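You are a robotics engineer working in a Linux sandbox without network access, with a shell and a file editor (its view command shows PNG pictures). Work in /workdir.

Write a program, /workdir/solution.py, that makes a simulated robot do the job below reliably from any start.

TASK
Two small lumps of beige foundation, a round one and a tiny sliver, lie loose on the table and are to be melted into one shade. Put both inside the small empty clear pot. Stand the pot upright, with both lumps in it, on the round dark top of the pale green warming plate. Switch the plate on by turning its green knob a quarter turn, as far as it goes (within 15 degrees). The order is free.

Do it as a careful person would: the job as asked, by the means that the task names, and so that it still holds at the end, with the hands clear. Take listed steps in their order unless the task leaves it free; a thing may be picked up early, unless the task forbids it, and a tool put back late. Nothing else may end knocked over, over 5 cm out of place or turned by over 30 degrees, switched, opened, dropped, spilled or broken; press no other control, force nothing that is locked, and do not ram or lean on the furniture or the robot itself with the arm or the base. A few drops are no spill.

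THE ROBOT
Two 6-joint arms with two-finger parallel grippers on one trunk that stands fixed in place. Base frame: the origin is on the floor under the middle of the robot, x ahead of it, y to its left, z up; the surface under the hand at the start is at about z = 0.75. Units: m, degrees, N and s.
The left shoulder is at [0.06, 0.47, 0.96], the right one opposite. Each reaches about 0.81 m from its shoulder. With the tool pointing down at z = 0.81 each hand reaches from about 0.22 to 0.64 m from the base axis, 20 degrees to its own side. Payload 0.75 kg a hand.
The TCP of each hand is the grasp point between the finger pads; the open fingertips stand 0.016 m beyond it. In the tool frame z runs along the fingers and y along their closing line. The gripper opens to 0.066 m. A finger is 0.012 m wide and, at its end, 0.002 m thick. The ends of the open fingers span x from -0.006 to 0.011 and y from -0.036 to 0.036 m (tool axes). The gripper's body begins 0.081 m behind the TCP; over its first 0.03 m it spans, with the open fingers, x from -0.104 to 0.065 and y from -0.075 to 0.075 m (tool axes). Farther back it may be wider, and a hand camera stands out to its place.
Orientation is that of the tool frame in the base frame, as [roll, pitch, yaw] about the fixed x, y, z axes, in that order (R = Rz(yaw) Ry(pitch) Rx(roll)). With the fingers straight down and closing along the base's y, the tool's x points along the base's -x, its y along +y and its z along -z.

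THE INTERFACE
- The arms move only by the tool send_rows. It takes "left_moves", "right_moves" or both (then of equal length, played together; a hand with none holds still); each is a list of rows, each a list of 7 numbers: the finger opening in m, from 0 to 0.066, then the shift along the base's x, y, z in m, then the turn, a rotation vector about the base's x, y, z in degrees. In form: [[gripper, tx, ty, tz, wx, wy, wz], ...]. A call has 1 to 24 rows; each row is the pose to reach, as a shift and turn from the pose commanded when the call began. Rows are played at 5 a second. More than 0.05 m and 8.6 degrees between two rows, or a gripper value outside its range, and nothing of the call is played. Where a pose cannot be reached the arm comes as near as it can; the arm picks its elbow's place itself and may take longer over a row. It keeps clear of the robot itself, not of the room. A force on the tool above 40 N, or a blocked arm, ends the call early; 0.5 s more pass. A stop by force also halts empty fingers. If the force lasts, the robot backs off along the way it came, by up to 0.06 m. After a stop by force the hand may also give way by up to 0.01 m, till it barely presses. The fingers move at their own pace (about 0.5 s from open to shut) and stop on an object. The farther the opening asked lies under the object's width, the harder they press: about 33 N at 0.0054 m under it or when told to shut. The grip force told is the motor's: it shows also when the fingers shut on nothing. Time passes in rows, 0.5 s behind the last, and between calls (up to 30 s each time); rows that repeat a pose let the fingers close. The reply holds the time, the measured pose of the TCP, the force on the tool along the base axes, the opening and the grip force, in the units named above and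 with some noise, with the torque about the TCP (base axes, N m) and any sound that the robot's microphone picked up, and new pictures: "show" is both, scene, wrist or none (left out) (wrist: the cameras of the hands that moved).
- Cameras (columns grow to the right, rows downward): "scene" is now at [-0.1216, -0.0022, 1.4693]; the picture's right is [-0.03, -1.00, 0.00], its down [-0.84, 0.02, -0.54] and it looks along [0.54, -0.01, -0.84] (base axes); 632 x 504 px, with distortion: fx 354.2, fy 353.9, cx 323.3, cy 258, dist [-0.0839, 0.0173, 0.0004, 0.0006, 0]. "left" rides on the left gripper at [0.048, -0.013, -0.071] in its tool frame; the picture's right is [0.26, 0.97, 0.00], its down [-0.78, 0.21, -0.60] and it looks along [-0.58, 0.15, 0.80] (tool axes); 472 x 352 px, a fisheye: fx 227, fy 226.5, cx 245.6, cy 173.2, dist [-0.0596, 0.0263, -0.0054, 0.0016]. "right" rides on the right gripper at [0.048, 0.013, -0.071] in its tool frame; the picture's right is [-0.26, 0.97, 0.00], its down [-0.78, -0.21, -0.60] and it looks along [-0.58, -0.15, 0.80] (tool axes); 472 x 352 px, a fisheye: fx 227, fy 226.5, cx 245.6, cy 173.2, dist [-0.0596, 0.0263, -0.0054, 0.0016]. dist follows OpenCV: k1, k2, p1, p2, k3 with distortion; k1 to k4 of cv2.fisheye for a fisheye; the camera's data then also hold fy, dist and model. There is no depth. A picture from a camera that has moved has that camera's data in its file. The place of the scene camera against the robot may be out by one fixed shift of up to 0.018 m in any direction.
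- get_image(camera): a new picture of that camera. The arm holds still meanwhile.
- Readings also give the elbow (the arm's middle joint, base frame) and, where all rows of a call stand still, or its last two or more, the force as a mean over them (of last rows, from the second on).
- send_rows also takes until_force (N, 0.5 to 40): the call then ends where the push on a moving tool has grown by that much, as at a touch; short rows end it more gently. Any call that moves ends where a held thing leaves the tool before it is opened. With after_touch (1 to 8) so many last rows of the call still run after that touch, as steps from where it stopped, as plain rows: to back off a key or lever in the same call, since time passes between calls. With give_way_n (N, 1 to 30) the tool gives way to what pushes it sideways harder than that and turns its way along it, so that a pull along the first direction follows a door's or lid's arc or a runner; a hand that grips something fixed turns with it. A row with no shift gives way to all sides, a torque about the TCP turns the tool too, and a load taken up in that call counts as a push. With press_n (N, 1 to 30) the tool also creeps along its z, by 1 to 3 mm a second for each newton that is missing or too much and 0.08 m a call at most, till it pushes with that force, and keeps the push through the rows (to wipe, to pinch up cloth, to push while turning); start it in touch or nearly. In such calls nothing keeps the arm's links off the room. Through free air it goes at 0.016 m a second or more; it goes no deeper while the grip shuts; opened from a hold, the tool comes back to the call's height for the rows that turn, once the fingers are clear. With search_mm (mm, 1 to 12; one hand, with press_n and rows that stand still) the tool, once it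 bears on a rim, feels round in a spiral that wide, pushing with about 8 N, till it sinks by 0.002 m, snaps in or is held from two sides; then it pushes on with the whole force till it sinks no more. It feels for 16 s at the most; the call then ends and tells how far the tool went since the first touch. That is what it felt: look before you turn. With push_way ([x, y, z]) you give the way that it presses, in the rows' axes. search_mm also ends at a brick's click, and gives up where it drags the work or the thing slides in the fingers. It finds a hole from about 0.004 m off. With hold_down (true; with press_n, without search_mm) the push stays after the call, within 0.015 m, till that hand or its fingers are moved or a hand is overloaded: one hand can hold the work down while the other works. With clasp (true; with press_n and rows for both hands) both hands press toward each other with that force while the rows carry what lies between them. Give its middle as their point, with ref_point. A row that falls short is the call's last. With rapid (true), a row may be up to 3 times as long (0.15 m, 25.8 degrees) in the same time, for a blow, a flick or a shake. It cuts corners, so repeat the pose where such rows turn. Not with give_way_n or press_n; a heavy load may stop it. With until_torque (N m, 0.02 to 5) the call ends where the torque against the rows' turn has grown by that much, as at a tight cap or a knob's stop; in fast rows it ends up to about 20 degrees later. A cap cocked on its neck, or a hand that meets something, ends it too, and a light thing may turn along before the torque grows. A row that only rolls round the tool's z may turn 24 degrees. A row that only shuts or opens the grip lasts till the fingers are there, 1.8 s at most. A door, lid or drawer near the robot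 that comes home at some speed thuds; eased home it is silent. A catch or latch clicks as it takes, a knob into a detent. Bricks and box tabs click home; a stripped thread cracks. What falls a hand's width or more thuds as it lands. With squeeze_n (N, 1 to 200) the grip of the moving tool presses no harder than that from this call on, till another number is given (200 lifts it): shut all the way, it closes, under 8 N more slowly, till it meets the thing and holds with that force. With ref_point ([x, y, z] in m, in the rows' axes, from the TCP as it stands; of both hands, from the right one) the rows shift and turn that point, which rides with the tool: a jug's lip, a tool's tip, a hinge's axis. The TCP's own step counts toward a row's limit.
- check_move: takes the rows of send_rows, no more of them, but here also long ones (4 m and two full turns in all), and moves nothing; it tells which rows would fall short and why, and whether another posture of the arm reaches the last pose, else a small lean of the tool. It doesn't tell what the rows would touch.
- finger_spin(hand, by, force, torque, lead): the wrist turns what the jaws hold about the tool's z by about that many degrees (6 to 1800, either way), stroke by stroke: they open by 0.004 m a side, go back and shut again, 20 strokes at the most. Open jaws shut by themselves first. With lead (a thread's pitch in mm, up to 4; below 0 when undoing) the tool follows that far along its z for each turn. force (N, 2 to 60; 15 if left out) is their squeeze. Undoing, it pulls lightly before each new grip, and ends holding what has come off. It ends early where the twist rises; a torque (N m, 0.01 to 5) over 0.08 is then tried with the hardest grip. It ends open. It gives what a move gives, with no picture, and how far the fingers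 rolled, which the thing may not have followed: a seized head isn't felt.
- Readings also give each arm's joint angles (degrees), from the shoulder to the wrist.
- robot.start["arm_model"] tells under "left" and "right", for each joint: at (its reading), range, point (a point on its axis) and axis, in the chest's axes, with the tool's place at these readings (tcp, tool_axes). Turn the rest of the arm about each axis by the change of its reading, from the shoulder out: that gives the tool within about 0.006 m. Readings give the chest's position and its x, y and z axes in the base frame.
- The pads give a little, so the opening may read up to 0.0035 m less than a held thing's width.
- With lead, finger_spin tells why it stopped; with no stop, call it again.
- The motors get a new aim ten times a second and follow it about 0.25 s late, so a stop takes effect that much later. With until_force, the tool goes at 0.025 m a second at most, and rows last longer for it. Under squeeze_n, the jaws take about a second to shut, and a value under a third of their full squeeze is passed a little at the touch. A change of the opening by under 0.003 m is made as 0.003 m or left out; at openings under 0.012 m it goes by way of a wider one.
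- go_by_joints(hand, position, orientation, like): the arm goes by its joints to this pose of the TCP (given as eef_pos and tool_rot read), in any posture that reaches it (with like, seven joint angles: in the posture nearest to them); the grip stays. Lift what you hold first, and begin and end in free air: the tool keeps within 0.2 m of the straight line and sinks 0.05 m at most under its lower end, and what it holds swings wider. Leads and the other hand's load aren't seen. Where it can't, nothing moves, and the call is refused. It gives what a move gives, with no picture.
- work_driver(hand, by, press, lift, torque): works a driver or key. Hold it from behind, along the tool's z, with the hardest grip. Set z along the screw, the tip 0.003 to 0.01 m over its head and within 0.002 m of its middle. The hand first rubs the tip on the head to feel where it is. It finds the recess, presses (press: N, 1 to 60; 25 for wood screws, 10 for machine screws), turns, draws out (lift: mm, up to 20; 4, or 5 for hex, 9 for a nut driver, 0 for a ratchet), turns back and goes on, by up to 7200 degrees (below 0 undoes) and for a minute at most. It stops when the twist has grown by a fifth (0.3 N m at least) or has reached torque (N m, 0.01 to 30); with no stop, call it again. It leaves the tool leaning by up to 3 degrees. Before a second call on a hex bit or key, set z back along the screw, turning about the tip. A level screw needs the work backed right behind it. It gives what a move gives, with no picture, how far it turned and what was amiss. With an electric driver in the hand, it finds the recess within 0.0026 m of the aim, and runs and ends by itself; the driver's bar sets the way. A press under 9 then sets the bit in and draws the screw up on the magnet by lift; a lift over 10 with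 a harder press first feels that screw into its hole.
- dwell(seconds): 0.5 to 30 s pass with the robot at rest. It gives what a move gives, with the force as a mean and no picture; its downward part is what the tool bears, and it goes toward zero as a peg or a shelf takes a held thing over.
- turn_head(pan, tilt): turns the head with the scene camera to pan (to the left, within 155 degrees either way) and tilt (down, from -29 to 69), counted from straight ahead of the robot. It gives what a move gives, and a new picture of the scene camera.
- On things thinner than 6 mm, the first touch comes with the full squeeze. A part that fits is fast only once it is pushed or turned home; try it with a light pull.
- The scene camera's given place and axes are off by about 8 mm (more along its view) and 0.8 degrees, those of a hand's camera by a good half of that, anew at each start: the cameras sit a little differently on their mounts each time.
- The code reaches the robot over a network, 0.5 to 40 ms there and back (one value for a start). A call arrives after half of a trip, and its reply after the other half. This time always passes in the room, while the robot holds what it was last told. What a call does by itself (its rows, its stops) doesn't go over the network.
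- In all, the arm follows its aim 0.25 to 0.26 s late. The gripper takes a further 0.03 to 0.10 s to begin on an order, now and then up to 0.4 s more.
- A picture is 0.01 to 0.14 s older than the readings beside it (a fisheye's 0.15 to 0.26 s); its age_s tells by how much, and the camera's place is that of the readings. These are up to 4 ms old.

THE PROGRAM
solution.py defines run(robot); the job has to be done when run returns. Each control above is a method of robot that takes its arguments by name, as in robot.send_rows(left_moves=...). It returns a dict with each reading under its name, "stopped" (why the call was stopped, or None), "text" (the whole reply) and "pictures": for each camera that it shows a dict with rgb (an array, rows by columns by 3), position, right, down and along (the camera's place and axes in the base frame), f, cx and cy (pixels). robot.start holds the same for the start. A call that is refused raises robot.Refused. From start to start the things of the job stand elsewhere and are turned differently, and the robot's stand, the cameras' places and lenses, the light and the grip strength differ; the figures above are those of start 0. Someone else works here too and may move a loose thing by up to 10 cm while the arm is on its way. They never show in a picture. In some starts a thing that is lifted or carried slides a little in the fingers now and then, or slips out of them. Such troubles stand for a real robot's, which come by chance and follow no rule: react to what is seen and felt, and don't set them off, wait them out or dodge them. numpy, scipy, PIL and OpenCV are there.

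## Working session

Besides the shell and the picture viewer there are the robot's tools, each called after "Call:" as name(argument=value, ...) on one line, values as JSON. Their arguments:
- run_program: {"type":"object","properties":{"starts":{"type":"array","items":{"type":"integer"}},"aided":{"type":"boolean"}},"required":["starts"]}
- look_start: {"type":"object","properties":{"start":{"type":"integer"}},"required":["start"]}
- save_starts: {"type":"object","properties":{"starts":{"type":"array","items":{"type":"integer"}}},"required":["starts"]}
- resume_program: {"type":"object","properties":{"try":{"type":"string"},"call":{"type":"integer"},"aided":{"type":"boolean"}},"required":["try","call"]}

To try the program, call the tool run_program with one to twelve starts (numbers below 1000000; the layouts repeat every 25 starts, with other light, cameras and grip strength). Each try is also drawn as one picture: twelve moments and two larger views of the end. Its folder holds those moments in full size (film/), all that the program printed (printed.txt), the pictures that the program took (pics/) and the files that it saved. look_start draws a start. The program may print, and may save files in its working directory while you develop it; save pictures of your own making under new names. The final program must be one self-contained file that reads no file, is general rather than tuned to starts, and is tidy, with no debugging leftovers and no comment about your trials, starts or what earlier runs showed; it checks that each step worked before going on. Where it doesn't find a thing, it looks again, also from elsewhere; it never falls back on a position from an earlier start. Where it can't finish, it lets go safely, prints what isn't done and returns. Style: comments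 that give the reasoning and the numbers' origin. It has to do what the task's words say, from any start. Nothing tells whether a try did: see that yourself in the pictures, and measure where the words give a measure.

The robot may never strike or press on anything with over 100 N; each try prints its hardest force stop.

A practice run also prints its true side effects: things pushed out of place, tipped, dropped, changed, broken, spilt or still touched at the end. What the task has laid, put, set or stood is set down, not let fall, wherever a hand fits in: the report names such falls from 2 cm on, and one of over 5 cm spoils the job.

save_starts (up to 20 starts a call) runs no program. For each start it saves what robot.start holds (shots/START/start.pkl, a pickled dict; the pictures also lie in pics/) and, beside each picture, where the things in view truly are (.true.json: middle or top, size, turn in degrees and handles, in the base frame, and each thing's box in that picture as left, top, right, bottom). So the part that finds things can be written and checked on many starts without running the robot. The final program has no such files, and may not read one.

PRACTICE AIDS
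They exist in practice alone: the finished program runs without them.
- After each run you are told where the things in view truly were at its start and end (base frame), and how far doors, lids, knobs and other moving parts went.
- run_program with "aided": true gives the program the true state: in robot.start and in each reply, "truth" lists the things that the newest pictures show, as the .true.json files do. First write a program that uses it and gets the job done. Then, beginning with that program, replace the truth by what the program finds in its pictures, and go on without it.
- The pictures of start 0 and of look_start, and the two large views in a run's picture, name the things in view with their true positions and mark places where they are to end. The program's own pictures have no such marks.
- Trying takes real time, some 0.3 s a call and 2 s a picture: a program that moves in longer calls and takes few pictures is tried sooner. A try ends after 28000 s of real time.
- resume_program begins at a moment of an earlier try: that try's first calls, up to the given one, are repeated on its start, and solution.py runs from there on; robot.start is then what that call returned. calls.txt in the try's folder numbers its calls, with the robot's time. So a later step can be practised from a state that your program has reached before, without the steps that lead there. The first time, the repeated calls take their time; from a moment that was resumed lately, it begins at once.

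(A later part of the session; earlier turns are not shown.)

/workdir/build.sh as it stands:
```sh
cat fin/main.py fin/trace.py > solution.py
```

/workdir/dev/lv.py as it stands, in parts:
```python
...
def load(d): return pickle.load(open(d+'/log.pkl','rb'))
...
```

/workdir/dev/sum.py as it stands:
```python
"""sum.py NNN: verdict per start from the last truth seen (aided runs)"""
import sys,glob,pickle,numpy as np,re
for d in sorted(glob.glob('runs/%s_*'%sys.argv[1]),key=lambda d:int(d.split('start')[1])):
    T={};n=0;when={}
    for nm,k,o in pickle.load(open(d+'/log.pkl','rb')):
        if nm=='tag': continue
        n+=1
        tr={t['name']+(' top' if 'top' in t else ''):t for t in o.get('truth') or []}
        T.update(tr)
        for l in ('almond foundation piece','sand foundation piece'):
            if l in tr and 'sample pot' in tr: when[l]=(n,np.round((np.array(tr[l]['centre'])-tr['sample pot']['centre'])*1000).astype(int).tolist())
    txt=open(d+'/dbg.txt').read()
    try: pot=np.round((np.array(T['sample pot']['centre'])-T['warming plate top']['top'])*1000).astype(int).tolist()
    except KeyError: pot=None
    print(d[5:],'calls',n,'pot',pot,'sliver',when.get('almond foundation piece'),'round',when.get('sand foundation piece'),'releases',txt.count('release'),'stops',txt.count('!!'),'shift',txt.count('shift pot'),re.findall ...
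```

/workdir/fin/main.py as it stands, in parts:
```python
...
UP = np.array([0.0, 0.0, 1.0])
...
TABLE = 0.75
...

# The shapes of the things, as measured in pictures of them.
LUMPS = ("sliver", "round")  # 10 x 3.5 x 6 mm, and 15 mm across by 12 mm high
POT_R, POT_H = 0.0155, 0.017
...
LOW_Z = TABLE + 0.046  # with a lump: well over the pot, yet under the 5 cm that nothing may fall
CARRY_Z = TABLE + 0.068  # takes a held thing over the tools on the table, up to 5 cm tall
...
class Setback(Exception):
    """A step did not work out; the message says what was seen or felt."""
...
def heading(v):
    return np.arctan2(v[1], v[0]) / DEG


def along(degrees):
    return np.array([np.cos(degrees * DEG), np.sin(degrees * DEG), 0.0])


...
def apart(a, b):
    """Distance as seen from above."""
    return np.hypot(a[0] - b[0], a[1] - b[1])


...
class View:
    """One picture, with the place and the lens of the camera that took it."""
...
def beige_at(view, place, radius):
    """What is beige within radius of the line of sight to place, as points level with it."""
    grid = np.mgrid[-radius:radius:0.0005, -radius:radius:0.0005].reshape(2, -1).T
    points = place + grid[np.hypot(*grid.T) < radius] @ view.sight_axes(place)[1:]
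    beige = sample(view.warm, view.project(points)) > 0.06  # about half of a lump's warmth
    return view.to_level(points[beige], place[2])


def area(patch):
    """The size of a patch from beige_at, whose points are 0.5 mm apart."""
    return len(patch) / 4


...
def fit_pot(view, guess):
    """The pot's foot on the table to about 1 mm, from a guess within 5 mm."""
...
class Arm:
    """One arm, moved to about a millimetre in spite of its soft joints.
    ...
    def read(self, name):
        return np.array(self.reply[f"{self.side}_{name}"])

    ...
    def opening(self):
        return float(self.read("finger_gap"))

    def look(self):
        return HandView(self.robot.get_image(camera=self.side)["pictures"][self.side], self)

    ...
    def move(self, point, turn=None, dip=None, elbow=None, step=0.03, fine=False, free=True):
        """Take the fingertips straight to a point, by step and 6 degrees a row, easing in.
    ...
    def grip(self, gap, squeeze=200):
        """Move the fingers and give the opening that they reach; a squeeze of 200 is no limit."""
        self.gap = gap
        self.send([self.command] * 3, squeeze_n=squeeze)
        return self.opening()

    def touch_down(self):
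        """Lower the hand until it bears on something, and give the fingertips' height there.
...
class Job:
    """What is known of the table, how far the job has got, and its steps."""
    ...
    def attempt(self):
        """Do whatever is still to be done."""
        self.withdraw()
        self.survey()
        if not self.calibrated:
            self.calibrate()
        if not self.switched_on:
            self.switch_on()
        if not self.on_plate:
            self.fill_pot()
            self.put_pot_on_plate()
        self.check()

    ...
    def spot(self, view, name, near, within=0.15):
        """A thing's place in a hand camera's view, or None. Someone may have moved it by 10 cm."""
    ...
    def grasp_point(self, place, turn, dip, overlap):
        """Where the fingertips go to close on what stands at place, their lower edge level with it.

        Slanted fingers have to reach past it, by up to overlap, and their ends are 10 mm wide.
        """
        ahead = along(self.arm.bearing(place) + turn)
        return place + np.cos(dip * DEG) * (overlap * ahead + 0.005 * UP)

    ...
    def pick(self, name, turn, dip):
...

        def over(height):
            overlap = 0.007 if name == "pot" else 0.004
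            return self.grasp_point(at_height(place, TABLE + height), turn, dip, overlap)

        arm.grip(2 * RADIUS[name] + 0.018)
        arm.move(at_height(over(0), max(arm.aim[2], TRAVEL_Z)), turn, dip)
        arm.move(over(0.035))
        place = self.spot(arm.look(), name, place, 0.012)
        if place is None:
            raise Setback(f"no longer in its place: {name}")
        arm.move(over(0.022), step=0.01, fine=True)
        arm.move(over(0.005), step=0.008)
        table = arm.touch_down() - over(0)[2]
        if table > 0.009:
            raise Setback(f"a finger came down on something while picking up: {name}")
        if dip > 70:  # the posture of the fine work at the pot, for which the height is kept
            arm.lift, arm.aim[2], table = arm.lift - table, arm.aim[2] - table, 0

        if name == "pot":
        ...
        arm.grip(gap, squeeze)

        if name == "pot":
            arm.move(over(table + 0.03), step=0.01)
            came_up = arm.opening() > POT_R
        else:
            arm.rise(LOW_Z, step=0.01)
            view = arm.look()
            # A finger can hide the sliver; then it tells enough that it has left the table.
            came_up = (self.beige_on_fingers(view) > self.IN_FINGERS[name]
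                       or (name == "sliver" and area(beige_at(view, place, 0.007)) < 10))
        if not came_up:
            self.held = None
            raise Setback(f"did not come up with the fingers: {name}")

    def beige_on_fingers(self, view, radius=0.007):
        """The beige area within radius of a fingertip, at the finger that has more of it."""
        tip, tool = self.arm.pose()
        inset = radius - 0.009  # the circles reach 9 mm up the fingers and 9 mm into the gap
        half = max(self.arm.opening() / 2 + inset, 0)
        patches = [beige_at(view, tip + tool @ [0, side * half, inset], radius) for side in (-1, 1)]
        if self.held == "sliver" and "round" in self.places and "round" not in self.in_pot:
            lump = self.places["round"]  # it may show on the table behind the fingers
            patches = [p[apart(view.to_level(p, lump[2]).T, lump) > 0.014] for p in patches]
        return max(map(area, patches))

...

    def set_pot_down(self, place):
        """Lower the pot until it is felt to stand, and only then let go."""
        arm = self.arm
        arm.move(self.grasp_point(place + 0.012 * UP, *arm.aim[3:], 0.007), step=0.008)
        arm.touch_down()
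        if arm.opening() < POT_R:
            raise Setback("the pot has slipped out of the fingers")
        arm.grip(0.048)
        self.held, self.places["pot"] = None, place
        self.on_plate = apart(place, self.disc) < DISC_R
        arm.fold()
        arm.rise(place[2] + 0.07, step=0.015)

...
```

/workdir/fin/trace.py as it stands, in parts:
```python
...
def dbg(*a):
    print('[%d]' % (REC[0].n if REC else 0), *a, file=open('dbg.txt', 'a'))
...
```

View /workdir/dev/v.png

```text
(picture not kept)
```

```bash
cd /workdir; cat > dev/pp.py <<'E'
"""slanted last look at the pot versus the look from above (old-format logs carry corrected views)"""
import sys,pickle,glob,types,re,numpy as np
S=types.ModuleType('new'); exec(open('fin/main.py').read(),S.__dict__)
out=[]
for d in sorted(glob.glob('runs/030_*')+glob.glob('runs/04[12]_*')):
    txt=open(d+'/dbg.txt').read().splitlines()
    L=pickle.load(open(d+'/log.pkl','rb')); n=-1; V={}
    for nm,k,o in L:
        if nm=='tag':
            V[n]=(last,o); continue
        n+=1; last=o
    def view(i):
        o,t=V[i]; c,p=list(o['pictures'].items())[0]; v=S.View(p); v.place,v.axes,v.tcp,v.tool=t[1:5]; v.side=c; v.pic=p
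        v.true=next((np.array(x['centre']) for x in o['truth'] if x['name']=='sample pot'),None); return v
    for j,l in enumerate(txt):
        m=re.match(r'\[(\d+)\] grip pot (\S+) (\S+) (\S+)',l)
        if not m: continue
        pots=[x for x in txt[:j] if re.match(r'\[\d+\] pot ',x)][-2:]
        r=[]
        for x in pots:
            i=int(x[1:x.index(']')]); g=np.array([float(a) for a in re.findall(r'\[([^\[\]]*)\]',x)[-1].split()])/1000
            v=view(i); r.append((v,g,S.fit_pot(v,g)))
        sh=np.array([.06,.47 if r[0][0].side=='left' else -.47,0]); b=S.heading(r[0][2]-sh)+float(m[2])
        F=np.array([S.along(b),S.along(b+90)])
        print(d[5:],'turn',m[2],'dip',m[3],'gap',m[4],'ring',np.round(F@(r[1][1]-r[0][2])*1000,1),'fit',np.round(F@(r[1][2]-r[0][2])*1000,1))
        v=r[1][0]; out.append((d,v.pic,v.place,v.axes,r[0][2],F,float(m[3])))
pickle.dump(out,open('dev/slant.pkl','wb'))
E
python dev/pp.py | sort -k5,5n; for s in runs/043_*; do grep -e "spot pot" -e "pick ('pot" $s/dbg.txt | grep -B1 -A1 "pick ('pot" | tr '\n' ' ' | sed 's/true \[[^]]*\]//g; s/spot pot//g'; echo; done
```

```text
030_start27 turn 0 dip 38 gap 29.9 ring [ 4.9 -0.5] fit [-2.1 -1.1]
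030_start28 turn 0 dip 38 gap 29.9 ring [3.2 2. ] fit [1.4 1.7]
030_start35 turn 0 dip 38 gap 29.5 ring [14.9  1.1] fit [-1.7 -1. ]
030_start40 turn 0 dip 38 gap 29.7 ring [ 4.2 -0.4] fit [ 0.1 -1.6]
041_start55 turn 0 dip 38 gap 29.9 ring [ 3.9 -1.3] fit [-0.4 -1.8]
041_start57 turn 0 dip 38 gap 30.0 ring [-2.2  0.5] fit [1.6 1.7]
042_start48 turn 0 dip 38 gap 30.0 ring [2.9 0.1] fit [0.4 0.5]
042_start52 turn 0 dip 38 gap 29.8 ring [-7.2  0.5] fit [-0.8  2.4]
042_start53 turn 0 dip 38 gap 29.9 ring [3.3 1.4] fit [0.3 0.1]
042_start59 turn 0 dip 38 gap 30.0 ring [-4.3 -0.4] fit [1. 2.]
042_start60 turn 0 dip 38 gap 29.4 ring [-4.2 -0.6] fit [1.2 0.4]
042_start65 turn 0 dip 38 gap 30.0 ring [-4.2 -1.5] fit [ 2.7 -1.4]
042_start68 turn 0 dip 38 gap 29.6 ring [-2.9  1.1] fit [-4.4 -0.1]
030_start34 turn 0 dip 39 gap 29.9 ring [3.2 0.6] fit [1.7 0.4]
042_start69 turn 0 dip 47 gap 29.6 ring [5.5 1.3] fit [3.2 1.6]
042_start67 turn 0 dip 48 gap 29.9 ring [2. 1.] fit [0.2 0.5]
042_start66 turn 0 dip 57 gap 29.7 ring [1.4 0.2] fit [0.2 0.3]
030_start31 turn 0 dip 58 gap 29.6 ring [2.4 0.5] fit [-0.1 -0.1]
030_start39 turn 0 dip 58 gap 29.7 ring [3.  0.2] fit [2.  0.1]
041_start61 turn 0 dip 59 gap 29.7 ring [ 1.6 -1.3] fit [ 1.1 -0.7]
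042_start64 turn 0 dip 59 gap 29.8 ring [1.4 0.3] fit [0.2 0.6]
030_start33 turn 0 dip 60 gap 29.8 ring [ 2.7 -0.1] fit [-0.5 -0.5]
030_start36 turn 0 dip 60 gap 30.0 ring [ 4.  -0.5] fit [ 0.7 -0.9]
041_start54 turn 0 dip 60 gap 29.8 ring [-0.8 -0.7] fit [ 0.3 -1.1]
041_start56 turn 0 dip 60 gap 29.5 ring [1.3 0.3] fit [0.2 0. ]
041_start58 turn 0 dip 60 gap 29.7 ring [0.5 0.8] fit [-0.8  1.2]
030_start26 turn 0 dip 63 gap 29.7 ring [1.8 1.8] fit [0.5 1.6]
030_start37 turn 0 dip 63 gap 29.8 ring [0.6 0.9] fit [-3.2  0.3]
041_start62 turn 0 dip 63 gap 29.9 ring [-0.7  0.7] fit [-1.2  2.7]
042_start63 turn 0 dip 80 gap 29.7 ring [0.8 0.6] fit [0.4 0.3]
030_start38 turn 0 dip 81 gap 29.7 ring [-2.3 -1. ] fit [-1.5 -0.7]
030_start33 turn 0 dip 89 gap 29.8 ring [-1.8  0.7] fit [-1.5  0.8]
041_start58 turn 0 dip 89 gap 29.7 ring [-1.8  0.8] fit [-1.4  0.5]
030_start28 turn 10 dip 90 gap 29.9 ring [-0.9  0.1] fit [-0.8  0.1]
030_start38 turn 30 dip 90 gap 29.5 ring [-0.3 -0.6] fit [-0.4 -0.7]
030_start39 turn 0 dip 90 gap 29.5 ring [-1.2 -1.2] fit [-0.7 -1.1]
030_start40 turn 40 dip 90 gap 29.7 ring [-1.  -0.8] fit [-0.3 -0.6]
041_start48 turn 0 dip 90 gap 30.0 ring [-0.  0.] fit [-0.5 -0.5]
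041_start53 turn 50 dip 90 gap 29.9 ring [ 0.3 -1. ] fit [-0.6 -1.3]
041_start55 turn 0 dip 90 gap 29.7 ring [-0.1  0. ] fit [-0.1  0.4]
041_start55 turn 0 dip 90 gap 29.7 ring [-0.3  1.4] fit [0.1 0.8]
041_start57 turn 20 dip 90 gap 29.7 ring [-1.3  0.5] fit [-0.9  0.9]
041_start61 turn 0 dip 90 gap 29.7 ring [-0.7 -0.8] fit [-0.9 -0.8]
042_start48 turn 0 dip 90 gap 30.0 ring [-1.4 -0.2] fit [-0.8 -0.1]
042_start53 turn 10 dip 90 gap 29.9 ring [-0.7  0.6] fit [-0.7 -0.2]
042_start65 turn 30 dip 90 gap 29.8 ring [-0.  0.] fit [-0.8  0.5]
042_start67 turn 0 dip 90 gap 29.9 ring [-0. -0.] fit [0.2 0.1]
[196]  [277.2 194.7 750. ]   [204] pick ('pot', 0, np.float64(59.04521137681941)) [208]  [275.9 194.  750. ]   
[157]  [407.8  62.3 750. ]   [165] pick ('pot', 0, 74.79631874280638) [169]  [408.8  61.3 750. ]   
[171]  [306.8 222.4 750. ]   [180] pick ('pot', 0, 90.0) [184]  [306.3 223.4 750. ]   [216]  [336.1 214.9 750. ]   [216] pick ('pot', 0, np.float64(38.0)) [220]  [337.4 213.7 750. ]   
[210]  [363.1 286.8 750. ]   [218] pick ('pot', 0, np.float64(38.0)) [222]  [361.8 285.2 750. ]   
[90]  [335.4 129.8 750. ]   [94] pick ('pot', 0, 90.0) [98]  [334.9 129.8 750. ]   -- [392]  [378.2 144.3 750. ]   [400] pick ('pot', 0, np.float64(38.0)) [404]  [381.  140.5 750. ]   
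[160]  [452.2  77.5 750. ]   [168] pick ('pot', 0, np.float64(41.67920932354097)) [172]  [452.5  74.5 750. ]   
[204]  [363.6 192.6 750. ]   [212] pick ('pot', 0, np.float64(38.0)) [216]  [364.9 191.  750. ]   
[180]  [263.5 160.3 750. ]   [189] pick ('pot', 40, 90.0) [193]  [262.1 160.1 750. ]   [224]  [329.4 163.8 750. ]   [224] pick ('pot', 0, 61.36800579855454) [228]  [331.3 164.7 750. ]   
[183]  [321.7 133.1 750. ]   [191] pick ('pot', 0, np.float64(38.0)) [195]  [313.8 142.5 750. ]   -- [216]  [335.8 115.8 750. ]   [224] pick ('pot', 0, np.float64(38.0)) [228]  [335.5 117.5 750. ]   
[194]  [254.1 141.5 750. ]   [203] pick ('pot', 30, 90.0) [207]  [253.7 141.  750. ]   [240]  [328.2 144.9 750. ]   [240] pick ('pot', 0, np.float64(38.0)) [244]  [325. 146. 750.]   
[153]  [434.5 -57.5 750. ]   [161] pick ('pot', 0, np.float64(60.0)) [165]  [434.2 -57.8 750. ]   
[88]  [289.2 -17.4 750. ]   [92] pick ('pot', 0, 90.0) [96]  [289.7 -18.5 750. ]   -- [244]  [348.2  24.6 750. ]   [252] pick ('pot', 0, np.float64(38.0)) [256]  [347.5  22.7 750. ]   
```

```bash
cd /workdir; python - <<'E'
import pickle,types,numpy as np
S=types.ModuleType('new'); exec(open('fin/main.py').read(),S.__dict__)
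r=[]
for d,pic,pl,ax,pot,F,dip in pickle.load(open('dev/slant.pkl','rb')):
    if dip>70: continue
    v=S.View(pic); v.place,v.axes=pl,ax
    r.append((int(dip),[int(S.area(S.beige_at(v,pot+S.POT_H/2*S.UP+o,0.010))) for o in (0,F[1]*.015,F[0]*.025,-F[0]*.025)]))
print(sorted(r))
E
```

```text
[(38, [136, 17, 87, 2]), (38, [150, 69, 60, 13]), (38, [165, 3, 171, 3]), (38, [165, 19, 85, 12]), (38, [172, 20, 119, 2]), (38, [174, 34, 65, 30]), (38, [178, 45, 73, 26]), (38, [187, 84, 39, 63]), (38, [194, 2, 74, 60]), (38, [199, 12, 107, 37]), (38, [201, 26, 75, 47]), (38, [204, 29, 82, 21]), (38, [212, 19, 100, 40]), (39, [194, 11, 76, 37]), (47, [211, 34, 53, 4]), (48, [181, 22, 32, 0]), (57, [176, 39, 1, 0]), (58, [178, 60, 8, 0]), (58, [234, 57, 5, 0]), (59, [167, 15, 21, 0]), (59, [167, 34, 7, 0]), (60, [160, 10, 24, 0]), (60, [172, 14, 17, 0]), (60, [185, 0, 6, 0]), (60, [189, 37, 37, 0]), (60, [215, 25, 0, 1]), (63, [178, 7, 26, 0]), (63, [219, 31, 6, 0]), (63, [247, 93, 12, 7])]
```

```bash
cd /workdir; python - <<'E'
p=open('fin/main.py').read()
def rep(a,b):
    global p
    assert p.count(a)==1,a
    p=p.replace(a,b)
rep('''        place = self.spot(arm.look(), name, place, 0.012)
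        if place is None:
            raise Setback(f"no longer in its place: {name}")
''','''        place = self.last_look(name)
''')
rep('''            # A finger can hide the sliver; then it tells enough that it has left the table.
            came_up = (self.beige_on_fingers(view) > self.IN_FINGERS[name]
                       or (name == "sliver" and area(beige_at(view, place, 0.007)) < 10))
''','''            came_up = self.beige_on_fingers(view) > self.IN_FINGERS[name]
            if name == "sliver" and not came_up:  # a finger can hide it: has it left the table?
                came_up = (area(beige_at(view, place, 0.007)) < 10
                           and self.spot(view, name, place, 0.05) is None)
''')
rep('''    def beige_on_fingers(self''','''    def last_look(self, name):
        """A thing's place as the hand sees it on its way down to pick it up."""
        view, place = self.arm.look(), self.places[name]
        if name == "pot" and "round" in self.in_pot and self.arm.aim[4] < 70:
            # Seen aslant, the rings of the filled pot are easily mixed up. So its place from
            # above stands if at least half of the round lump shows there.
            if area(beige_at(view, place + POT_H / 2 * UP, 0.01)) < 90:
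                place = None
        else:
            place = self.spot(view, name, place, 0.012)
        if place is None:
            raise Setback(f"no longer in its place: {name}")
        return place

    def beige_on_fingers(self''')
open('fin/main.py','w').write(p)
E
cat > fin/inject.py <<'E'


# ---- recovery tests: the fingers are opened on purpose, once
INJ = {'n': 0}
_move = Arm.move
def _move2(s, point, *a, **k):
    job = INJ.get('job')
    if job and not INJ['done']:
        mode = INJ['mode']
        hit = ((mode == 0 and job.held == 'pot' and job.in_pot and s.aim[2] > CARRY_Z - 0.002)
               or (mode == 1 and job.held == 'pot' and job.in_pot and apart(s.aim, job.disc) < 0.04)
               or (mode == 2 and job.held == 'round' and s.aim[2] > LOW_Z - 0.002)
               or (mode == 3 and job.held == 'pot' and job.in_pot and s.aim[2] > TABLE + 0.025))
        if hit:
            INJ['done'] = True
            g = s.gap; dbg('INJECT', mode)
            s.grip(0.05); s.grip(g, 12 if g == 0 else 1.5)
    return _move(s, point, *a, **k)
Arm.move = _move2
_init = Job.__init__
def _init2(s, robot):
    _init(s, robot)
    INJ.update(job=s, done=False, mode=int(np.asarray(robot.start['pictures']['scene']['rgb']).sum()) % 4)
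Job.__init__ = _init2
E
cat fin/main.py fin/trace.py fin/inject.py > solution.py; python -c "import solution"
```

```text
(no output)
```

Call:
run_program(starts=[81,82,83,84,85,86,87,88], aided=true)

```text
start 81: the program ran to its end; ended at 391 s after 259 calls; force stops 1, the hardest at 40 N; side effects: none; picture: runs/044_start81/film.png
truly, at the start (base frame, m): almond foundation piece middle [0.269, 0.1, 0.753]; sample pot middle [0.362, -0.021, 0.758], turned 158.0 degrees; sand foundation piece middle [0.289, 0.02, 0.756]; warming plate top [0.67, 0.16, 0.774], turned -58.0 degrees; warming plate knob middle [0.633, 0.099, 0.779], turned to 0.0 degrees (shut 0.0, open 90.0); green cosmetic spatula middle [0.489, -0.067, 0.756], turned 6.0 degrees; foundation brush middle [0.435, 0.203, 0.757], turned 88.0 degrees; small lip brush middle [0.466, 0.19, 0.754], turned 93.0 degrees; white work board middle [0.57, -0.245, 0.751], turned -88.0 degrees; metal tamper middle [0.525, 0.12, 0.775], turned -90.0 degrees; sand foundation stick middle [0.613, -0.228, 0.784], turned 90.0 degrees; palette lid middle [0.64, -0.1, 0.762], turned to -0.0 degrees (shut 0.0, open 175.0); black makeup palette middle [0.64, -0.1, 0.756], turned -89.0 degrees; almond foundation stick middle [0.616, -0.27, 0.784], turned 90.0 degrees; sand cream pan middle [0.662, -0.073, 0.756], turned -90.0 degrees; honey foundation stick middle [0.62, -0.31, 0.784], turned 90.0 degrees
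truly, at the end (base frame, m): almond foundation piece middle [0.689, 0.151, 0.779]; sample pot middle [0.684, 0.158, 0.783], turned 165.0 degrees; sand foundation piece middle [0.683, 0.161, 0.784]; warming plate top [0.679, 0.149, 0.774], turned -67.0 degrees; warming plate knob middle [0.633, 0.094, 0.779], turned to 90.0 degrees (shut 0.0, open 90.0); foundation brush middle [0.435, 0.203, 0.757], turned 88.0 degrees; small lip brush middle [0.466, 0.19, 0.754], turned 93.0 degrees; cocoa foundation stick middle [0.63, -0.456, 0.784], turned 90.0 degrees; chestnut foundation stick middle [0.626, -0.415, 0.784], turned 90.0 degrees; amber foundation stick middle [0.623, -0.379, 0.784], turned 90.0 degrees; toffee foundation stick middle [0.617, -0.344, 0.784], turned 90.0 degrees
truly, parts that move: warming plate knob turns from 0 (shut) to 90 (open) degrees: 0 at the start, 0 to 90 on the way, 90 at the end; palette lid turns from 0 (shut) to 175 (open) degrees: -0 at the start, -0 to -0 on the way, -0 at the end; sand foundation slides from 0 (shut) to 15 (open) mm: -0 at the start, -0 to -0 on the way, -0 at the end; top organiser drawer slides from 0 (shut) to 90 (open) mm: 0 at the start, 0 to 0 on the way, 0 at the end; middle organiser drawer slides from 0 (shut) to 90 (open) mm: 0 at the start, 0 to 0 on the way, 0 at the end; bottom organiser drawer slides from 0 (shut) to 90 (open) mm: 0 at the start, 0 to 0 on the way, 0 at the end; sand stick twist base turns from 0 (shut) to 900 (open) degrees: -0 at the start, -0 to -0 on the way, -0 at the end
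Setback: the pot has slipped out of the fingers

start 82: the program ran to its end; ended at 907 s after 551 calls; force stops 0; side effects: pot tipped; pot was dropped, not set down; picture: runs/044_start82/film.png
truly, at the start (base frame, m): sample pot middle [0.417, 0.127, 0.758], turned -101.0 degrees; sand foundation piece middle [0.339, 0.02, 0.756]; warming plate top [0.819, 0.229, 0.774], turned -170.0 degrees; warming plate knob middle [0.776, 0.286, 0.779], turned to 0.0 degrees (shut 0.0, open 90.0); foundation brush middle [0.485, 0.203, 0.757], turned 88.0 degrees; small lip brush middle [0.515, 0.191, 0.754], turned 93.0 degrees; green cosmetic spatula middle [0.539, -0.067, 0.756], turned 6.0 degrees; metal tamper middle [0.575, 0.12, 0.775], turned -90.0 degrees
truly, at the end (base frame, m): warming plate top [0.774, 0.249, 0.774], turned -166.0 degrees; warming plate knob middle [0.727, 0.303, 0.779], turned to 90.0 degrees (shut 0.0, open 90.0); warming plate middle [0.77, 0.262, 0.762], turned -166.0 degrees; small lip brush middle [0.515, 0.191, 0.754], turned 93.0 degrees; brush cup middle [0.8, 0.38, 0.795], turned -90.0 degrees; metal tamper middle [0.575, 0.12, 0.775], turned -90.0 degrees; foundation brush middle [0.485, 0.203, 0.757], turned 88.0 degrees; warming plate cord middle [0.864, 0.232, 0.758]; warming plate plug middle [0.937, 0.29, 0.818], turned -90.0 degrees; top organiser drawer middle [0.899, 0.05, 0.841], slid to 0.0 (shut 0.0, open 0.09); middle organiser drawer middle [0.899, 0.05, 0.802], slid to 0.0 (shut 0.0, open 0.09); small drawer organiser middle [0.902, 0.05, 0.81], turned -90.0 degrees; bottom organiser drawer middle [0.899, 0.05, 0.763], slid to 0.0 (shut 0.0, open 0.09); sand cream pan middle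 [0.712, -0.073, 0.756], turned -90.0 degrees; green cosmetic spatula middle [0.539, -0.067, 0.756], turned 6.0 degrees; cocoa cream pan middle [0.741, -0.071, 0.756], turned -90.0 degrees
truly, parts that move: warming plate knob turns from 0 (shut) to 90 (open) degrees: 0 at the start, 0 to 90 on the way, 90 at the end; palette lid turns from 0 (shut) to 175 (open) degrees: -0 at the start, -0 to -0 on the way, -0 at the end; sand stick twist base turns from 0 (shut) to 900 (open) degrees: -0 at the start, -0 to -0 on the way, -0 at the end; sand foundation slides from 0 (shut) to 15 (open) mm: -0 at the start, -0 to -0 on the way, -0 at the end; top organiser drawer slides from 0 (shut) to 90 (open) mm: 0 at the start, 0 to 0 on the way, 0 at the end; middle organiser drawer slides from 0 (shut) to 90 (open) mm: 0 at the start, 0 to 0 on the way, 0 at the end; bottom organiser drawer slides from 0 (shut) to 90 (open) mm: 0 at the start, 0 to 0 on the way, 0 at the end
Setback: the pot has slipped out of the fingers
Setback: the filled pot is not to be seen on the plate
Setback: nowhere to be found: pot
Setback: nowhere to be found: pot
Setback: nowhere to be found: pot
Setback: nowhere to be found: pot
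Setback: nowhere to be found: pot
Setback: nowhere to be found: pot
Setback: nowhere to be found: pot
Setback: nowhere to be found: pot
Setback: nowhere to be found: pot
Setback: nowhere to be found: pot
Not done: the pot is not on the plate

start 83: the program ran to its end; ended at 456 s after 303 calls; force stops 0; side effects: none; picture: runs/044_start83/film.png
truly, at the start (base frame, m): sample pot middle [0.277, -0.033, 0.758], turned 175.0 degrees; sand foundation piece middle [0.338, -0.03, 0.756]; warming plate top [0.659, 0.195, 0.774], turned -61.0 degrees; warming plate knob middle [0.618, 0.137, 0.779], turned to 0.0 degrees (shut 0.0, open 90.0); green cosmetic spatula middle [0.539, -0.117, 0.756], turned 6.0 degrees; foundation brush middle [0.485, 0.153, 0.757], turned 88.0 degrees; small lip brush middle [0.516, 0.14, 0.754], turned 93.0 degrees; metal tamper middle [0.575, 0.07, 0.775], turned -90.0 degrees; white work board middle [0.62, -0.295, 0.751], turned -88.0 degrees; sand foundation stick middle [0.663, -0.278, 0.784], turned 90.0 degrees; palette lid middle [0.69, -0.15, 0.762], turned to -0.0 degrees (shut 0.0, open 175.0); black makeup palette middle [0.69, -0.15, 0.756], turned -89.0 degrees; warming plate middle [0.647, 0.189, 0.762], turned -61.0 degrees; almond foundation stick middle [0.666, -0.32, 0.784], turned 90.0 degrees
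truly, at the end (base frame, m): almond foundation piece middle [0.636, 0.169, 0.776]; sample pot middle [0.667, 0.196, 0.783], turned -131.0 degrees; sand foundation piece middle [0.665, 0.199, 0.785]; warming plate top [0.66, 0.188, 0.774], turned -62.0 degrees; warming plate knob middle [0.619, 0.13, 0.779], turned to 90.0 degrees (shut 0.0, open 90.0)
truly, parts that move: warming plate knob turns from 0 (shut) to 90 (open) degrees: 0 at the start, 0 to 90 on the way, 90 at the end; palette lid turns from 0 (shut) to 175 (open) degrees: -0 at the start, -0 to -0 on the way, -0 at the end; sand foundation slides from 0 (shut) to 15 (open) mm: -0 at the start, -0 to -0 on the way, -0 at the end; top organiser drawer slides from 0 (shut) to 90 (open) mm: 0 at the start, 0 to 0 on the way, 0 at the end; middle organiser drawer slides from 0 (shut) to 90 (open) mm: 0 at the start, 0 to 0 on the way, 0 at the end; bottom organiser drawer slides from 0 (shut) to 90 (open) mm: 0 at the start, 0 to 0 on the way, 0 at the end
Setback: the pot has slipped out of the fingers

start 84: the program ran to its end; ended at 446 s after 281 calls; force stops 0; side effects: none; picture: runs/044_start84/film.png
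truly, at the start (base frame, m): almond foundation piece middle [0.269, 0.1, 0.753]; sample pot middle [0.431, 0.026, 0.758], turned 107.0 degrees; sand foundation piece middle [0.289, 0.02, 0.756]; warming plate top [0.769, 0.229, 0.774], turned -173.0 degrees; warming plate knob middle [0.729, 0.288, 0.779], turned to 0.0 degrees (shut 0.0, open 90.0); green cosmetic spatula middle [0.489, -0.067, 0.756], turned 6.0 degrees; foundation brush middle [0.435, 0.203, 0.757], turned 88.0 degrees; small lip brush middle [0.466, 0.19, 0.754], turned 93.0 degrees; metal tamper middle [0.525, 0.12, 0.775], turned -90.0 degrees; white work board middle [0.57, -0.245, 0.751], turned -88.0 degrees; sand foundation stick middle [0.613, -0.228, 0.784], turned 90.0 degrees; almond foundation stick middle [0.616, -0.27, 0.784], turned 90.0 degrees; palette lid middle [0.64, -0.1, 0.762], turned to -0.0 degrees (shut 0.0, open 175.0); black makeup palette middle [0.64, -0.1, 0.756], turned -89.0 degrees; honey foundation stick middle [0.62, -0.31, 0.784], turned 90.0 degrees; sand cream pan middle [0.662, -0.073, 0.756], turned -90.0 degrees
truly, at the end (base frame, m): sample pot middle [0.76, 0.229, 0.783], turned -171.0 degrees; sand foundation piece middle [0.756, 0.231, 0.786]; warming plate top [0.764, 0.229, 0.774], turned -175.0 degrees; warming plate knob middle [0.727, 0.29, 0.779], turned to 90.0 degrees (shut 0.0, open 90.0); foundation brush middle [0.435, 0.203, 0.757], turned 88.0 degrees; small lip brush middle [0.466, 0.19, 0.754], turned 93.0 degrees; cocoa foundation stick middle [0.63, -0.456, 0.784], turned 90.0 degrees; chestnut foundation stick middle [0.626, -0.415, 0.784], turned 90.0 degrees; amber foundation stick middle [0.623, -0.379, 0.784], turned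 90.0 degrees
truly, parts that move: warming plate knob turns from 0 (shut) to 90 (open) degrees: 0 at the start, 0 to 90 on the way, 90 at the end; palette lid turns from 0 (shut) to 175 (open) degrees: -0 at the start, -0 to -0 on the way, -0 at the end; sand foundation slides from 0 (shut) to 15 (open) mm: -0 at the start, -0 to -0 on the way, -0 at the end; sand stick twist base turns from 0 (shut) to 900 (open) degrees: -0 at the start, -0 to -0 on the way, -0 at the end; top organiser drawer slides from 0 (shut) to 90 (open) mm: 0 at the start, 0 to 0 on the way, 0 at the end; middle organiser drawer slides from 0 (shut) to 90 (open) mm: 0 at the start, 0 to 0 on the way, 0 at the end; bottom organiser drawer slides from 0 (shut) to 90 (open) mm: 0 at the start, 0 to 0 on the way, 0 at the end
Setback: the pot has slipped out of the fingers
Setback: the filled pot is not to be seen on the plate
Setback: nowhere to be found: pot

start 85: the program ran to its end; ended at 396 s after 270 calls; force stops 0; side effects: none; picture: runs/044_start85/film.png
truly, at the start (base frame, m): almond foundation piece middle [0.269, 0.05, 0.753]; sample pot middle [0.451, -0.031, 0.758], turned 126.0 degrees; sand foundation piece middle [0.288, -0.03, 0.756]; warming plate top [0.769, 0.179, 0.774], turned -160.0 degrees; warming plate knob middle [0.717, 0.228, 0.779], turned to 0.0 degrees (shut 0.0, open 90.0); green cosmetic spatula middle [0.489, -0.117, 0.756], turned 6.0 degrees; foundation brush middle [0.435, 0.153, 0.757], turned 88.0 degrees; small lip brush middle [0.466, 0.14, 0.754], turned 93.0 degrees; metal tamper middle [0.525, 0.07, 0.775], turned -90.0 degrees; white work board middle [0.57, -0.295, 0.751], turned -88.0 degrees; sand foundation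 stick middle [0.613, -0.278, 0.784], turned 90.0 degrees; palette lid middle [0.64, -0.15, 0.762], turned to -0.0 degrees (shut 0.0, open 175.0); black makeup palette middle [0.64, -0.15, 0.756], turned -89.0 degrees; almond foundation stick middle [0.616, -0.32, 0.784], turned 90.0 degrees; sand cream pan middle [0.662, -0.123, 0.756], turned -90.0 degrees
truly, at the end (base frame, m): sample pot middle [0.746, 0.19, 0.783], turned 156.0 degrees; sand foundation piece middle [0.748, 0.188, 0.783]; warming plate top [0.748, 0.189, 0.774], turned -162.0 degrees; warming plate knob middle [0.698, 0.24, 0.779], turned to 89.8 degrees (shut 0.0, open 90.0); amber foundation stick middle [0.622, -0.429, 0.784], turned 90.0 degrees; toffee foundation stick middle [0.617, -0.394, 0.784], turned 90.0 degrees; chestnut foundation stick middle [0.626, -0.465, 0.784], turned 90.0 degrees; cocoa foundation stick middle [0.63, -0.506, 0.784], turned 90.0 degrees; honey foundation stick middle [0.62, -0.36, 0.784], turned 90.0 degrees
truly, parts that move: warming plate knob turns from 0 (shut) to 90 (open) degrees: 0 at the start, 0 to 90 on the way, 89.8 at the end; palette lid turns from 0 (shut) to 175 (open) degrees: -0 at the start, -0 to -0 on the way, -0 at the end; sand foundation slides from 0 (shut) to 15 (open) mm: -0 at the start, -0 to -0 on the way, -0 at the end; top organiser drawer slides from 0 (shut) to 90 (open) mm: 0 at the start, 0 to 0 on the way, 0 at the end; middle organiser drawer slides from 0 (shut) to 90 (open) mm: 0 at the start, 0 to 0 on the way, 0 at the end; bottom organiser drawer slides from 0 (shut) to 90 (open) mm: 0 at the start, 0 to 0 on the way, 0 at the end
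Setback: the round lump has slipped out of the fingers

start 86: the program ran to its end; ended at 362 s after 234 calls; force stops 0; side effects: none; picture: runs/044_start86/film.png
truly, at the start (base frame, m): almond foundation piece middle [0.269, 0.1, 0.753]; sample pot middle [0.305, 0.172, 0.758], turned -100.0 degrees; sand foundation piece middle [0.289, 0.02, 0.756]; warming plate top [0.681, 0.209, 0.774], turned -123.0 degrees; warming plate knob middle [0.61, 0.216, 0.779], turned to 0.0 degrees (shut 0.0, open 90.0); foundation brush middle [0.435, 0.203, 0.757], turned 88.0 degrees; green cosmetic spatula middle [0.489, -0.067, 0.756], turned 6.0 degrees; small lip brush middle [0.466, 0.19, 0.754], turned 93.0 degrees; metal tamper middle [0.525, 0.12, 0.775], turned -90.0 degrees; sand foundation middle [0.613, -0.228, 0.797], slid to -0.0 (shut 0.0, open 0.015); palette lid middle [0.64, -0.1, 0.762], turned to -0.0 degrees (shut 0.0, open 175.0); black makeup palette middle [0.64, -0.1, 0.756], turned -89.0 degrees; warming plate middle [0.67, 0.216, 0.762], turned -123.0 degrees; sand foundation stick middle [0.613, -0.228, 0.784], turned 90.0 degrees; white work board middle [0.57, -0.245, 0.751], turned -88.0 degrees; sand cream pan middle [0.662, -0.073, 0.756], turned -90.0 degrees
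truly, at the end (base frame, m): almond foundation piece middle [0.706, 0.209, 0.776]; sample pot middle [0.687, 0.186, 0.783], turned -58.0 degrees; sand foundation piece middle [0.689, 0.181, 0.784]; warming plate top [0.683, 0.204, 0.774], turned -121.0 degrees; warming plate knob middle [0.611, 0.21, 0.779], turned to 90.0 degrees (shut 0.0, open 90.0); foundation brush middle [0.435, 0.203, 0.757], turned 88.0 degrees; toffee foundation middle [0.617, -0.344, 0.797], slid to -0.0 (shut 0.0, open 0.015); small lip brush middle [0.466, 0.19, 0.754], turned 93.0 degrees; chestnut foundation stick middle [0.626, -0.415, 0.784], turned 90.0 degrees; cocoa foundation stick middle [0.63, -0.456, 0.784], turned 90.0 degrees; amber foundation stick middle [0.623, -0.379, 0.784], turned 90.0 degrees; toffee foundation stick middle [0.617, -0.344, 0.784], turned 90.0 degrees
truly, parts that move: warming plate knob turns from 0 (shut) to 90 (open) degrees: 0 at the start, 0 to 90 on the way, 90 at the end; sand foundation slides from 0 (shut) to 15 (open) mm: -0 at the start, -0 to -0 on the way, -0 at the end; palette lid turns from 0 (shut) to 175 (open) degrees: -0 at the start, -0 to -0 on the way, -0 at the end; almond foundation slides from 0 (shut) to 15 (open) mm: -0 at the start, -0 to -0 on the way, -0 at the end; chestnut foundation slides from 0 (shut) to 15 (open) mm: -0 at the start, -0 to -0 on the way, -0 at the end; amber foundation slides from 0 (shut) to 15 (open) mm: -0 at the start, -0 to -0 on the way, -0 at the end; toffee foundation slides from 0 (shut) to 15 (open) mm: -0 at the start, -0 to -0 on the way, -0 at the end; honey foundation slides from 0 (shut) to 15 (open) mm: -0 at the start, -0 to -0 on the way, -0 at the end
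Setback: the pot has slipped out of the fingers

start 87: the program ran to its end; ended at 453 s after 313 calls; force stops 0; side effects: none; picture: runs/044_start87/film.png
truly, at the start (base frame, m): almond foundation piece middle [0.269, 0.1, 0.753]; sample pot middle [0.426, 0.019, 0.758], turned 76.0 degrees; sand foundation piece middle [0.289, 0.02, 0.756]; warming plate top [0.649, 0.225, 0.774], turned -103.0 degrees; warming plate knob middle [0.579, 0.208, 0.779], turned to 0.0 degrees (shut 0.0, open 90.0); green cosmetic spatula middle [0.489, -0.067, 0.756], turned 6.0 degrees; foundation brush middle [0.435, 0.203, 0.757], turned 88.0 degrees; small lip brush middle [0.466, 0.19, 0.754], turned 93.0 degrees; metal tamper middle [0.525, 0.12, 0.775], turned -90.0 degrees; white work board middle [0.57, -0.245, 0.751], turned -88.0 degrees; sand foundation stick middle [0.613, -0.228, 0.784], turned 90.0 degrees; palette lid middle [0.64, -0.1, 0.762], turned to -0.0 degrees (shut 0.0, open 175.0); black makeup palette middle [0.64, -0.1, 0.756], turned -89.0 degrees; almond foundation stick middle [0.616, -0.27, 0.784], turned 90.0 degrees; warming plate middle [0.636, 0.228, 0.762], turned -103.0 degrees; sand cream pan middle [0.662, -0.073, 0.756], turned -90.0 degrees
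truly, at the end (base frame, m): sample pot middle [0.651, 0.216, 0.783], turned 75.0 degrees; sand foundation piece middle [0.647, 0.218, 0.783]; warming plate top [0.654, 0.215, 0.774], turned -104.0 degrees; warming plate knob middle [0.584, 0.199, 0.779], turned to 90.0 degrees (shut 0.0, open 90.0); foundation brush middle [0.435, 0.203, 0.757], turned 88.0 degrees; small lip brush middle [0.466, 0.19, 0.754], turned 93.0 degrees; cocoa foundation stick middle [0.63, -0.456, 0.784], turned 90.0 degrees; chestnut foundation stick middle [0.626, -0.415, 0.784], turned 90.0 degrees; amber foundation stick middle [0.623, -0.379, 0.784], turned 90.0 degrees; toffee foundation stick middle [0.617, -0.344, 0.784], turned 90.0 degrees
truly, parts that move: warming plate knob turns from 0 (shut) to 90 (open) degrees: 0 at the start, 0 to 90 on the way, 90 at the end; palette lid turns from 0 (shut) to 175 (open) degrees: -0 at the start, -0 to -0 on the way, -0 at the end; honey foundation slides from 0 (shut) to 15 (open) mm: -0 at the start, -0 to -0 on the way, -0 at the end; cocoa foundation slides from 0 (shut) to 15 (open) mm: -0 at the start, -0 to -0 on the way, -0 at the end; chestnut foundation slides from 0 (shut) to 15 (open) mm: -0 at the start, -0 to -0 on the way, -0 at the end; amber foundation slides from 0 (shut) to 15 (open) mm: -0 at the start, -0 to -0 on the way, -0 at the end; toffee foundation slides from 0 (shut) to 15 (open) mm: -0 at the start, -0 to -0 on the way, -0 at the end; sand stick twist base turns from 0 (shut) to 900 (open) degrees: -0 at the start, -0 to -0 on the way, -0 at the end
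Setback: the pot has slipped out of the fingers
Setback: the filled pot is not to be seen on the plate

start 88: the program ran to its end; ended at 393 s after 267 calls; force stops 0; side effects: none; picture: runs/044_start88/film.png
truly, at the start (base frame, m): almond foundation piece middle [0.269, 0.15, 0.753]; sample pot middle [0.383, 0.228, 0.758], turned 61.0 degrees; sand foundation piece middle [0.289, 0.07, 0.756]; warming plate top [0.604, 0.334, 0.774], turned -69.0 degrees; warming plate knob middle [0.556, 0.281, 0.779], turned to 0.0 degrees (shut 0.0, open 90.0); green cosmetic spatula middle [0.489, -0.017, 0.756], turned 6.0 degrees; foundation brush middle [0.435, 0.253, 0.757], turned 88.0 degrees; small lip brush middle [0.465, 0.241, 0.754], turned 93.0 degrees; metal tamper middle [0.525, 0.17, 0.775], turned -90.0 degrees; warming plate middle [0.591, 0.329, 0.762], turned -69.0 degrees; palette lid middle [0.64, -0.05, 0.762], turned to -0.0 degrees (shut 0.0, open 175.0); white work board middle [0.57, -0.195, 0.751], turned -88.0 degrees; black makeup palette middle [0.64, -0.05, 0.756], turned -89.0 degrees; sand foundation stick middle [0.613, -0.177, 0.784], turned 90.0 degrees; sand cream pan middle [0.662, -0.023, 0.756], turned -90.0 degrees; sand stick twist base middle [0.613, -0.177, 0.753], turned to -0.0 degrees (shut 0.0, open 900.0)
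truly, at the end (base frame, m): sample pot middle [0.6, 0.335, 0.783], turned 84.0 degrees; sand foundation piece middle [0.597, 0.335, 0.785]; warming plate top [0.604, 0.333, 0.774], turned -71.0 degrees; warming plate knob middle [0.554, 0.281, 0.779], turned to 90.0 degrees (shut 0.0, open 90.0); foundation brush middle [0.435, 0.253, 0.757], turned 88.0 degrees; small lip brush middle [0.465, 0.241, 0.754], turned 93.0 degrees; cocoa foundation stick middle [0.63, -0.406, 0.784], turned 90.0 degrees; black hand towel middle [0.582, -0.618, 0.757], its own corners [[0.452, -0.454, 0.755], [0.453, -0.761, 0.755], [0.461, -0.757, 0.76], [0.463, -0.452, 0.76]], 53% lying open
truly, parts that move: warming plate knob turns from 0 (shut) to 90 (open) degrees: 0 at the start, 0 to 90 on the way, 90 at the end; palette lid turns from 0 (shut) to 175 (open) degrees: -0 at the start, -0 to -0 on the way, -0 at the end; sand stick twist base turns from 0 (shut) to 900 (open) degrees: -0 at the start, -0 to -0 on the way, -0 at the end; sand foundation slides from 0 (shut) to 15 (open) mm: -0 at the start, -0 to -0 on the way, -0 at the end; top organiser drawer slides from 0 (shut) to 90 (open) mm: 0 at the start, 0 to 0 on the way, 0 at the end; middle organiser drawer slides from 0 (shut) to 90 (open) mm: 0 at the start, 0 to 0 on the way, 0 at the end; bottom organiser drawer slides from 0 (shut) to 90 (open) mm: 0 at the start, 0 to 0 on the way, 0 at the end
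Setback: the pot has slipped out of the fingers
Setback: the filled pot is not to be seen on the plate
```

```bash
cd /workdir; python dev/sum.py 044 | cut -c1-150; for s in 81 82 83 84 86; do echo == $s; grep -A9 INJECT runs/044_start$s/dbg.txt | cut -c1-150; done; grep -B3 -A3 '!!' runs/044_start81/dbg.txt | cut -c1-150
```

```text
044_start81 calls 260 pot [5, 9, 9] sliver (260, [5, -7, -4]) round (260, [-1, 3, 1]) releases 3 stops 1 shift 0 [('[246]', "Setback('the pot has slip
044_start82 calls 552 pot [-587, 479, -759] sliver (221, [3, 9, -2]) round (240, [2, 2, -4]) releases 2 stops 0 shift 0 [('[231]', "Setback('the pot h
044_start83 calls 304 pot [7, 8, 9] sliver (304, [-31, -27, -7]) round (304, [-2, 3, 2]) releases 6 stops 0 shift 1 [('[290]', "Setback('the pot has s
044_start84 calls 282 pot [-4, 0, 9] sliver (282, [9, 3, -3]) round (282, [-4, 2, 3]) releases 2 stops 0 shift 0 [('[198]', "Setback('the pot has slip
044_start85 calls 271 pot [-2, 1, 9] sliver (271, [6, 8, -3]) round (271, [2, -2, 0]) releases 2 stops 0 shift 0 [('[165]', "Setback('the round lump h
044_start86 calls 235 pot [4, -18, 9] sliver (235, [19, 23, -7]) round (235, [2, -5, 1]) releases 4 stops 0 shift 0 [('[223]', "Setback('the pot has s
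044_start87 calls 314 pot [-3, 1, 9] sliver (314, [8, -4, -2]) round (314, [-4, 2, 0]) releases 5 stops 0 shift 0 [('[249]', "Setback('the pot has sli
044_start88 calls 268 pot [-4, 2, 9] sliver (268, [7, 6, 2]) round (268, [-3, 0, 2]) releases 2 stops 0 shift 0 [('[204]', "Setback('the pot has slipp
== 81
[237] INJECT 1
[246] touch 792.2
[246] SETBACK Setback('the pot has slipped out of the fingers') 
[252] survey [('sliver', [607.0, -226.0])] [672.3 148.8 777.4] [625.4  94.2 775.4]
[255] turned 92 90.0 [671.7 149.1 776.1] [679. 149. 774.]
== 82
[221] INJECT 1
[231] touch 790.1
[231] SETBACK Setback('the pot has slipped out of the fingers') 
[237] survey [] [758. 228. 774.] [711.7 283.2 772. ]
[240] turned 94 90.0 [779.7 246.2 773.3] [781. 241. 774.]
[240] work_knob (np.float64(14.0), 2, 12)
[242] turned 91 90.0 [780.8 244.5 774.2] [781. 241. 774.]
[253] turned 94 90.0 [781.4 243.5 773.8] [783. 240. 774.]
[253] work_knob (6, 6, 25, np.float64(0.011046879420611111))
[255] turned 94 90.0 [780.9 244.5 773.6] [783. 240. 774.]
== 83
[281] INJECT 1
[290] touch 791.6
[290] SETBACK Setback('the pot has slipped out of the fingers') 
[296] survey [] [658.5 171.9 777.8] [614.9 114.6 775.8]
[299] turned 92 90.0 [657.5 172.1 775.4] [660. 188. 774.]
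== 84
[189] INJECT 1
[198] touch 792.9
[198] SETBACK Setback('the pot has slipped out of the fingers') 
[204] survey [] [757.4 217.  777.3] [720.3 278.7 775.3]
[207] turned 92 90.0 [756.7 215.7 776.6] [764. 229. 774.]
[210] SETBACK Setback('the filled pot is not to be seen on the plate') 
[214] survey [('sliver', [460.0, 124.0])] [756.7 215.7 776.6] [719.8 277.5 774.6]
[216] spot pot [499.1 123.  750. ] true [484. 143. 827.] 
[218] spot pot [551.2 118.7 750. ] true [521. 143. 822.] 
[220] spot pot None true [577. 138. 823.] 
== 86
[214] INJECT 1
[223] touch 786.7
[223] SETBACK Setback('the pot has slipped out of the fingers') 
[229] survey [('sliver', [480.0, 130.0])] [691.4 220.4 774.7] [619.5 225.1 772.7]
[232] turned 95 90.0 [689.6 221.  771. ] [683. 204. 774.]
[69] turned 77 76.4 [662.9 156.2 773.7] [671. 155. 774.]
[69] work_knob (np.float64(30.301859853882377), 2, 12)
[71] turned 80 76.4 [664.1 154.9 776.1] [671. 155. 774.]
[79] !! stopped in row 6 (left hand): the force on the tool passed its limit at 40 N (the readings are from after the stop); the commanded pose is now
[83] turned 92 89.2 [669.4 151.9 771.5] [677. 151. 774.]
[83] work_knob (np.float64(14.756309115324143), 2, 12)
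[85] turned 92 89.2 [670.8 151.3 777.5] [677. 151. 774.]
```

```bash
cd /workdir; python - <<'E'
p=open('fin/main.py').read()
def rep(a,b):
    global p
    assert p.count(a)==1,a
    p=p.replace(a,b)
rep('''        arm.move(self.grasp_point(place + 0.012 * UP, *arm.aim[3:], 0.007), step=0.008)
        arm.touch_down()
        if arm.opening() < POT_R:
            raise Setback("the pot has slipped out of the fingers")
''','''        self.check_pot_held()
        arm.move(self.grasp_point(place + 0.012 * UP, *arm.aim[3:], 0.007), step=0.008)
        self.check_pot_held()
        arm.touch_down()
        self.check_pot_held()
''')
rep('''    def set_pot_down(self''','''    def check_pot_held(self):
        if self.arm.opening() < POT_R:  # the fingers squeeze, so without the pot they shut
            raise Setback("the pot has slipped out of the fingers")

    def set_pot_down(self''')
rep('''            if not self.on_plate:
                self.in_pot.discard("sliver")
''','''            if self.on_plate:
                print("Not confirmed: the pot fell, and the sliver cannot be seen to be still in it.")
            else:
                self.in_pot.discard("sliver")
''')
p=p.replace('''print("Not confirmed: the pot fell, and the sliver cannot be seen to be still in it.")''','''print("Not confirmed: that the sliver stayed in the pot as it fell on the plate.")''')
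open('fin/main.py','w').write(p)
p=open('fin/inject.py').read()
p=p.replace("% 4)","// 7 % 3)").replace("mode == 2 and job.held == 'round'","mode == 9 and job.held == 'round'").replace("mode == 3","mode == 2")
p=p.replace("else 1.5)\n","else 1.5)\n            raise Setback('injected: left the tool')\n")
open('fin/inject.py','w').write(p)
E
cat fin/main.py fin/trace.py fin/inject.py > solution.py; python -c "import solution"
```

```text
(no output)
```

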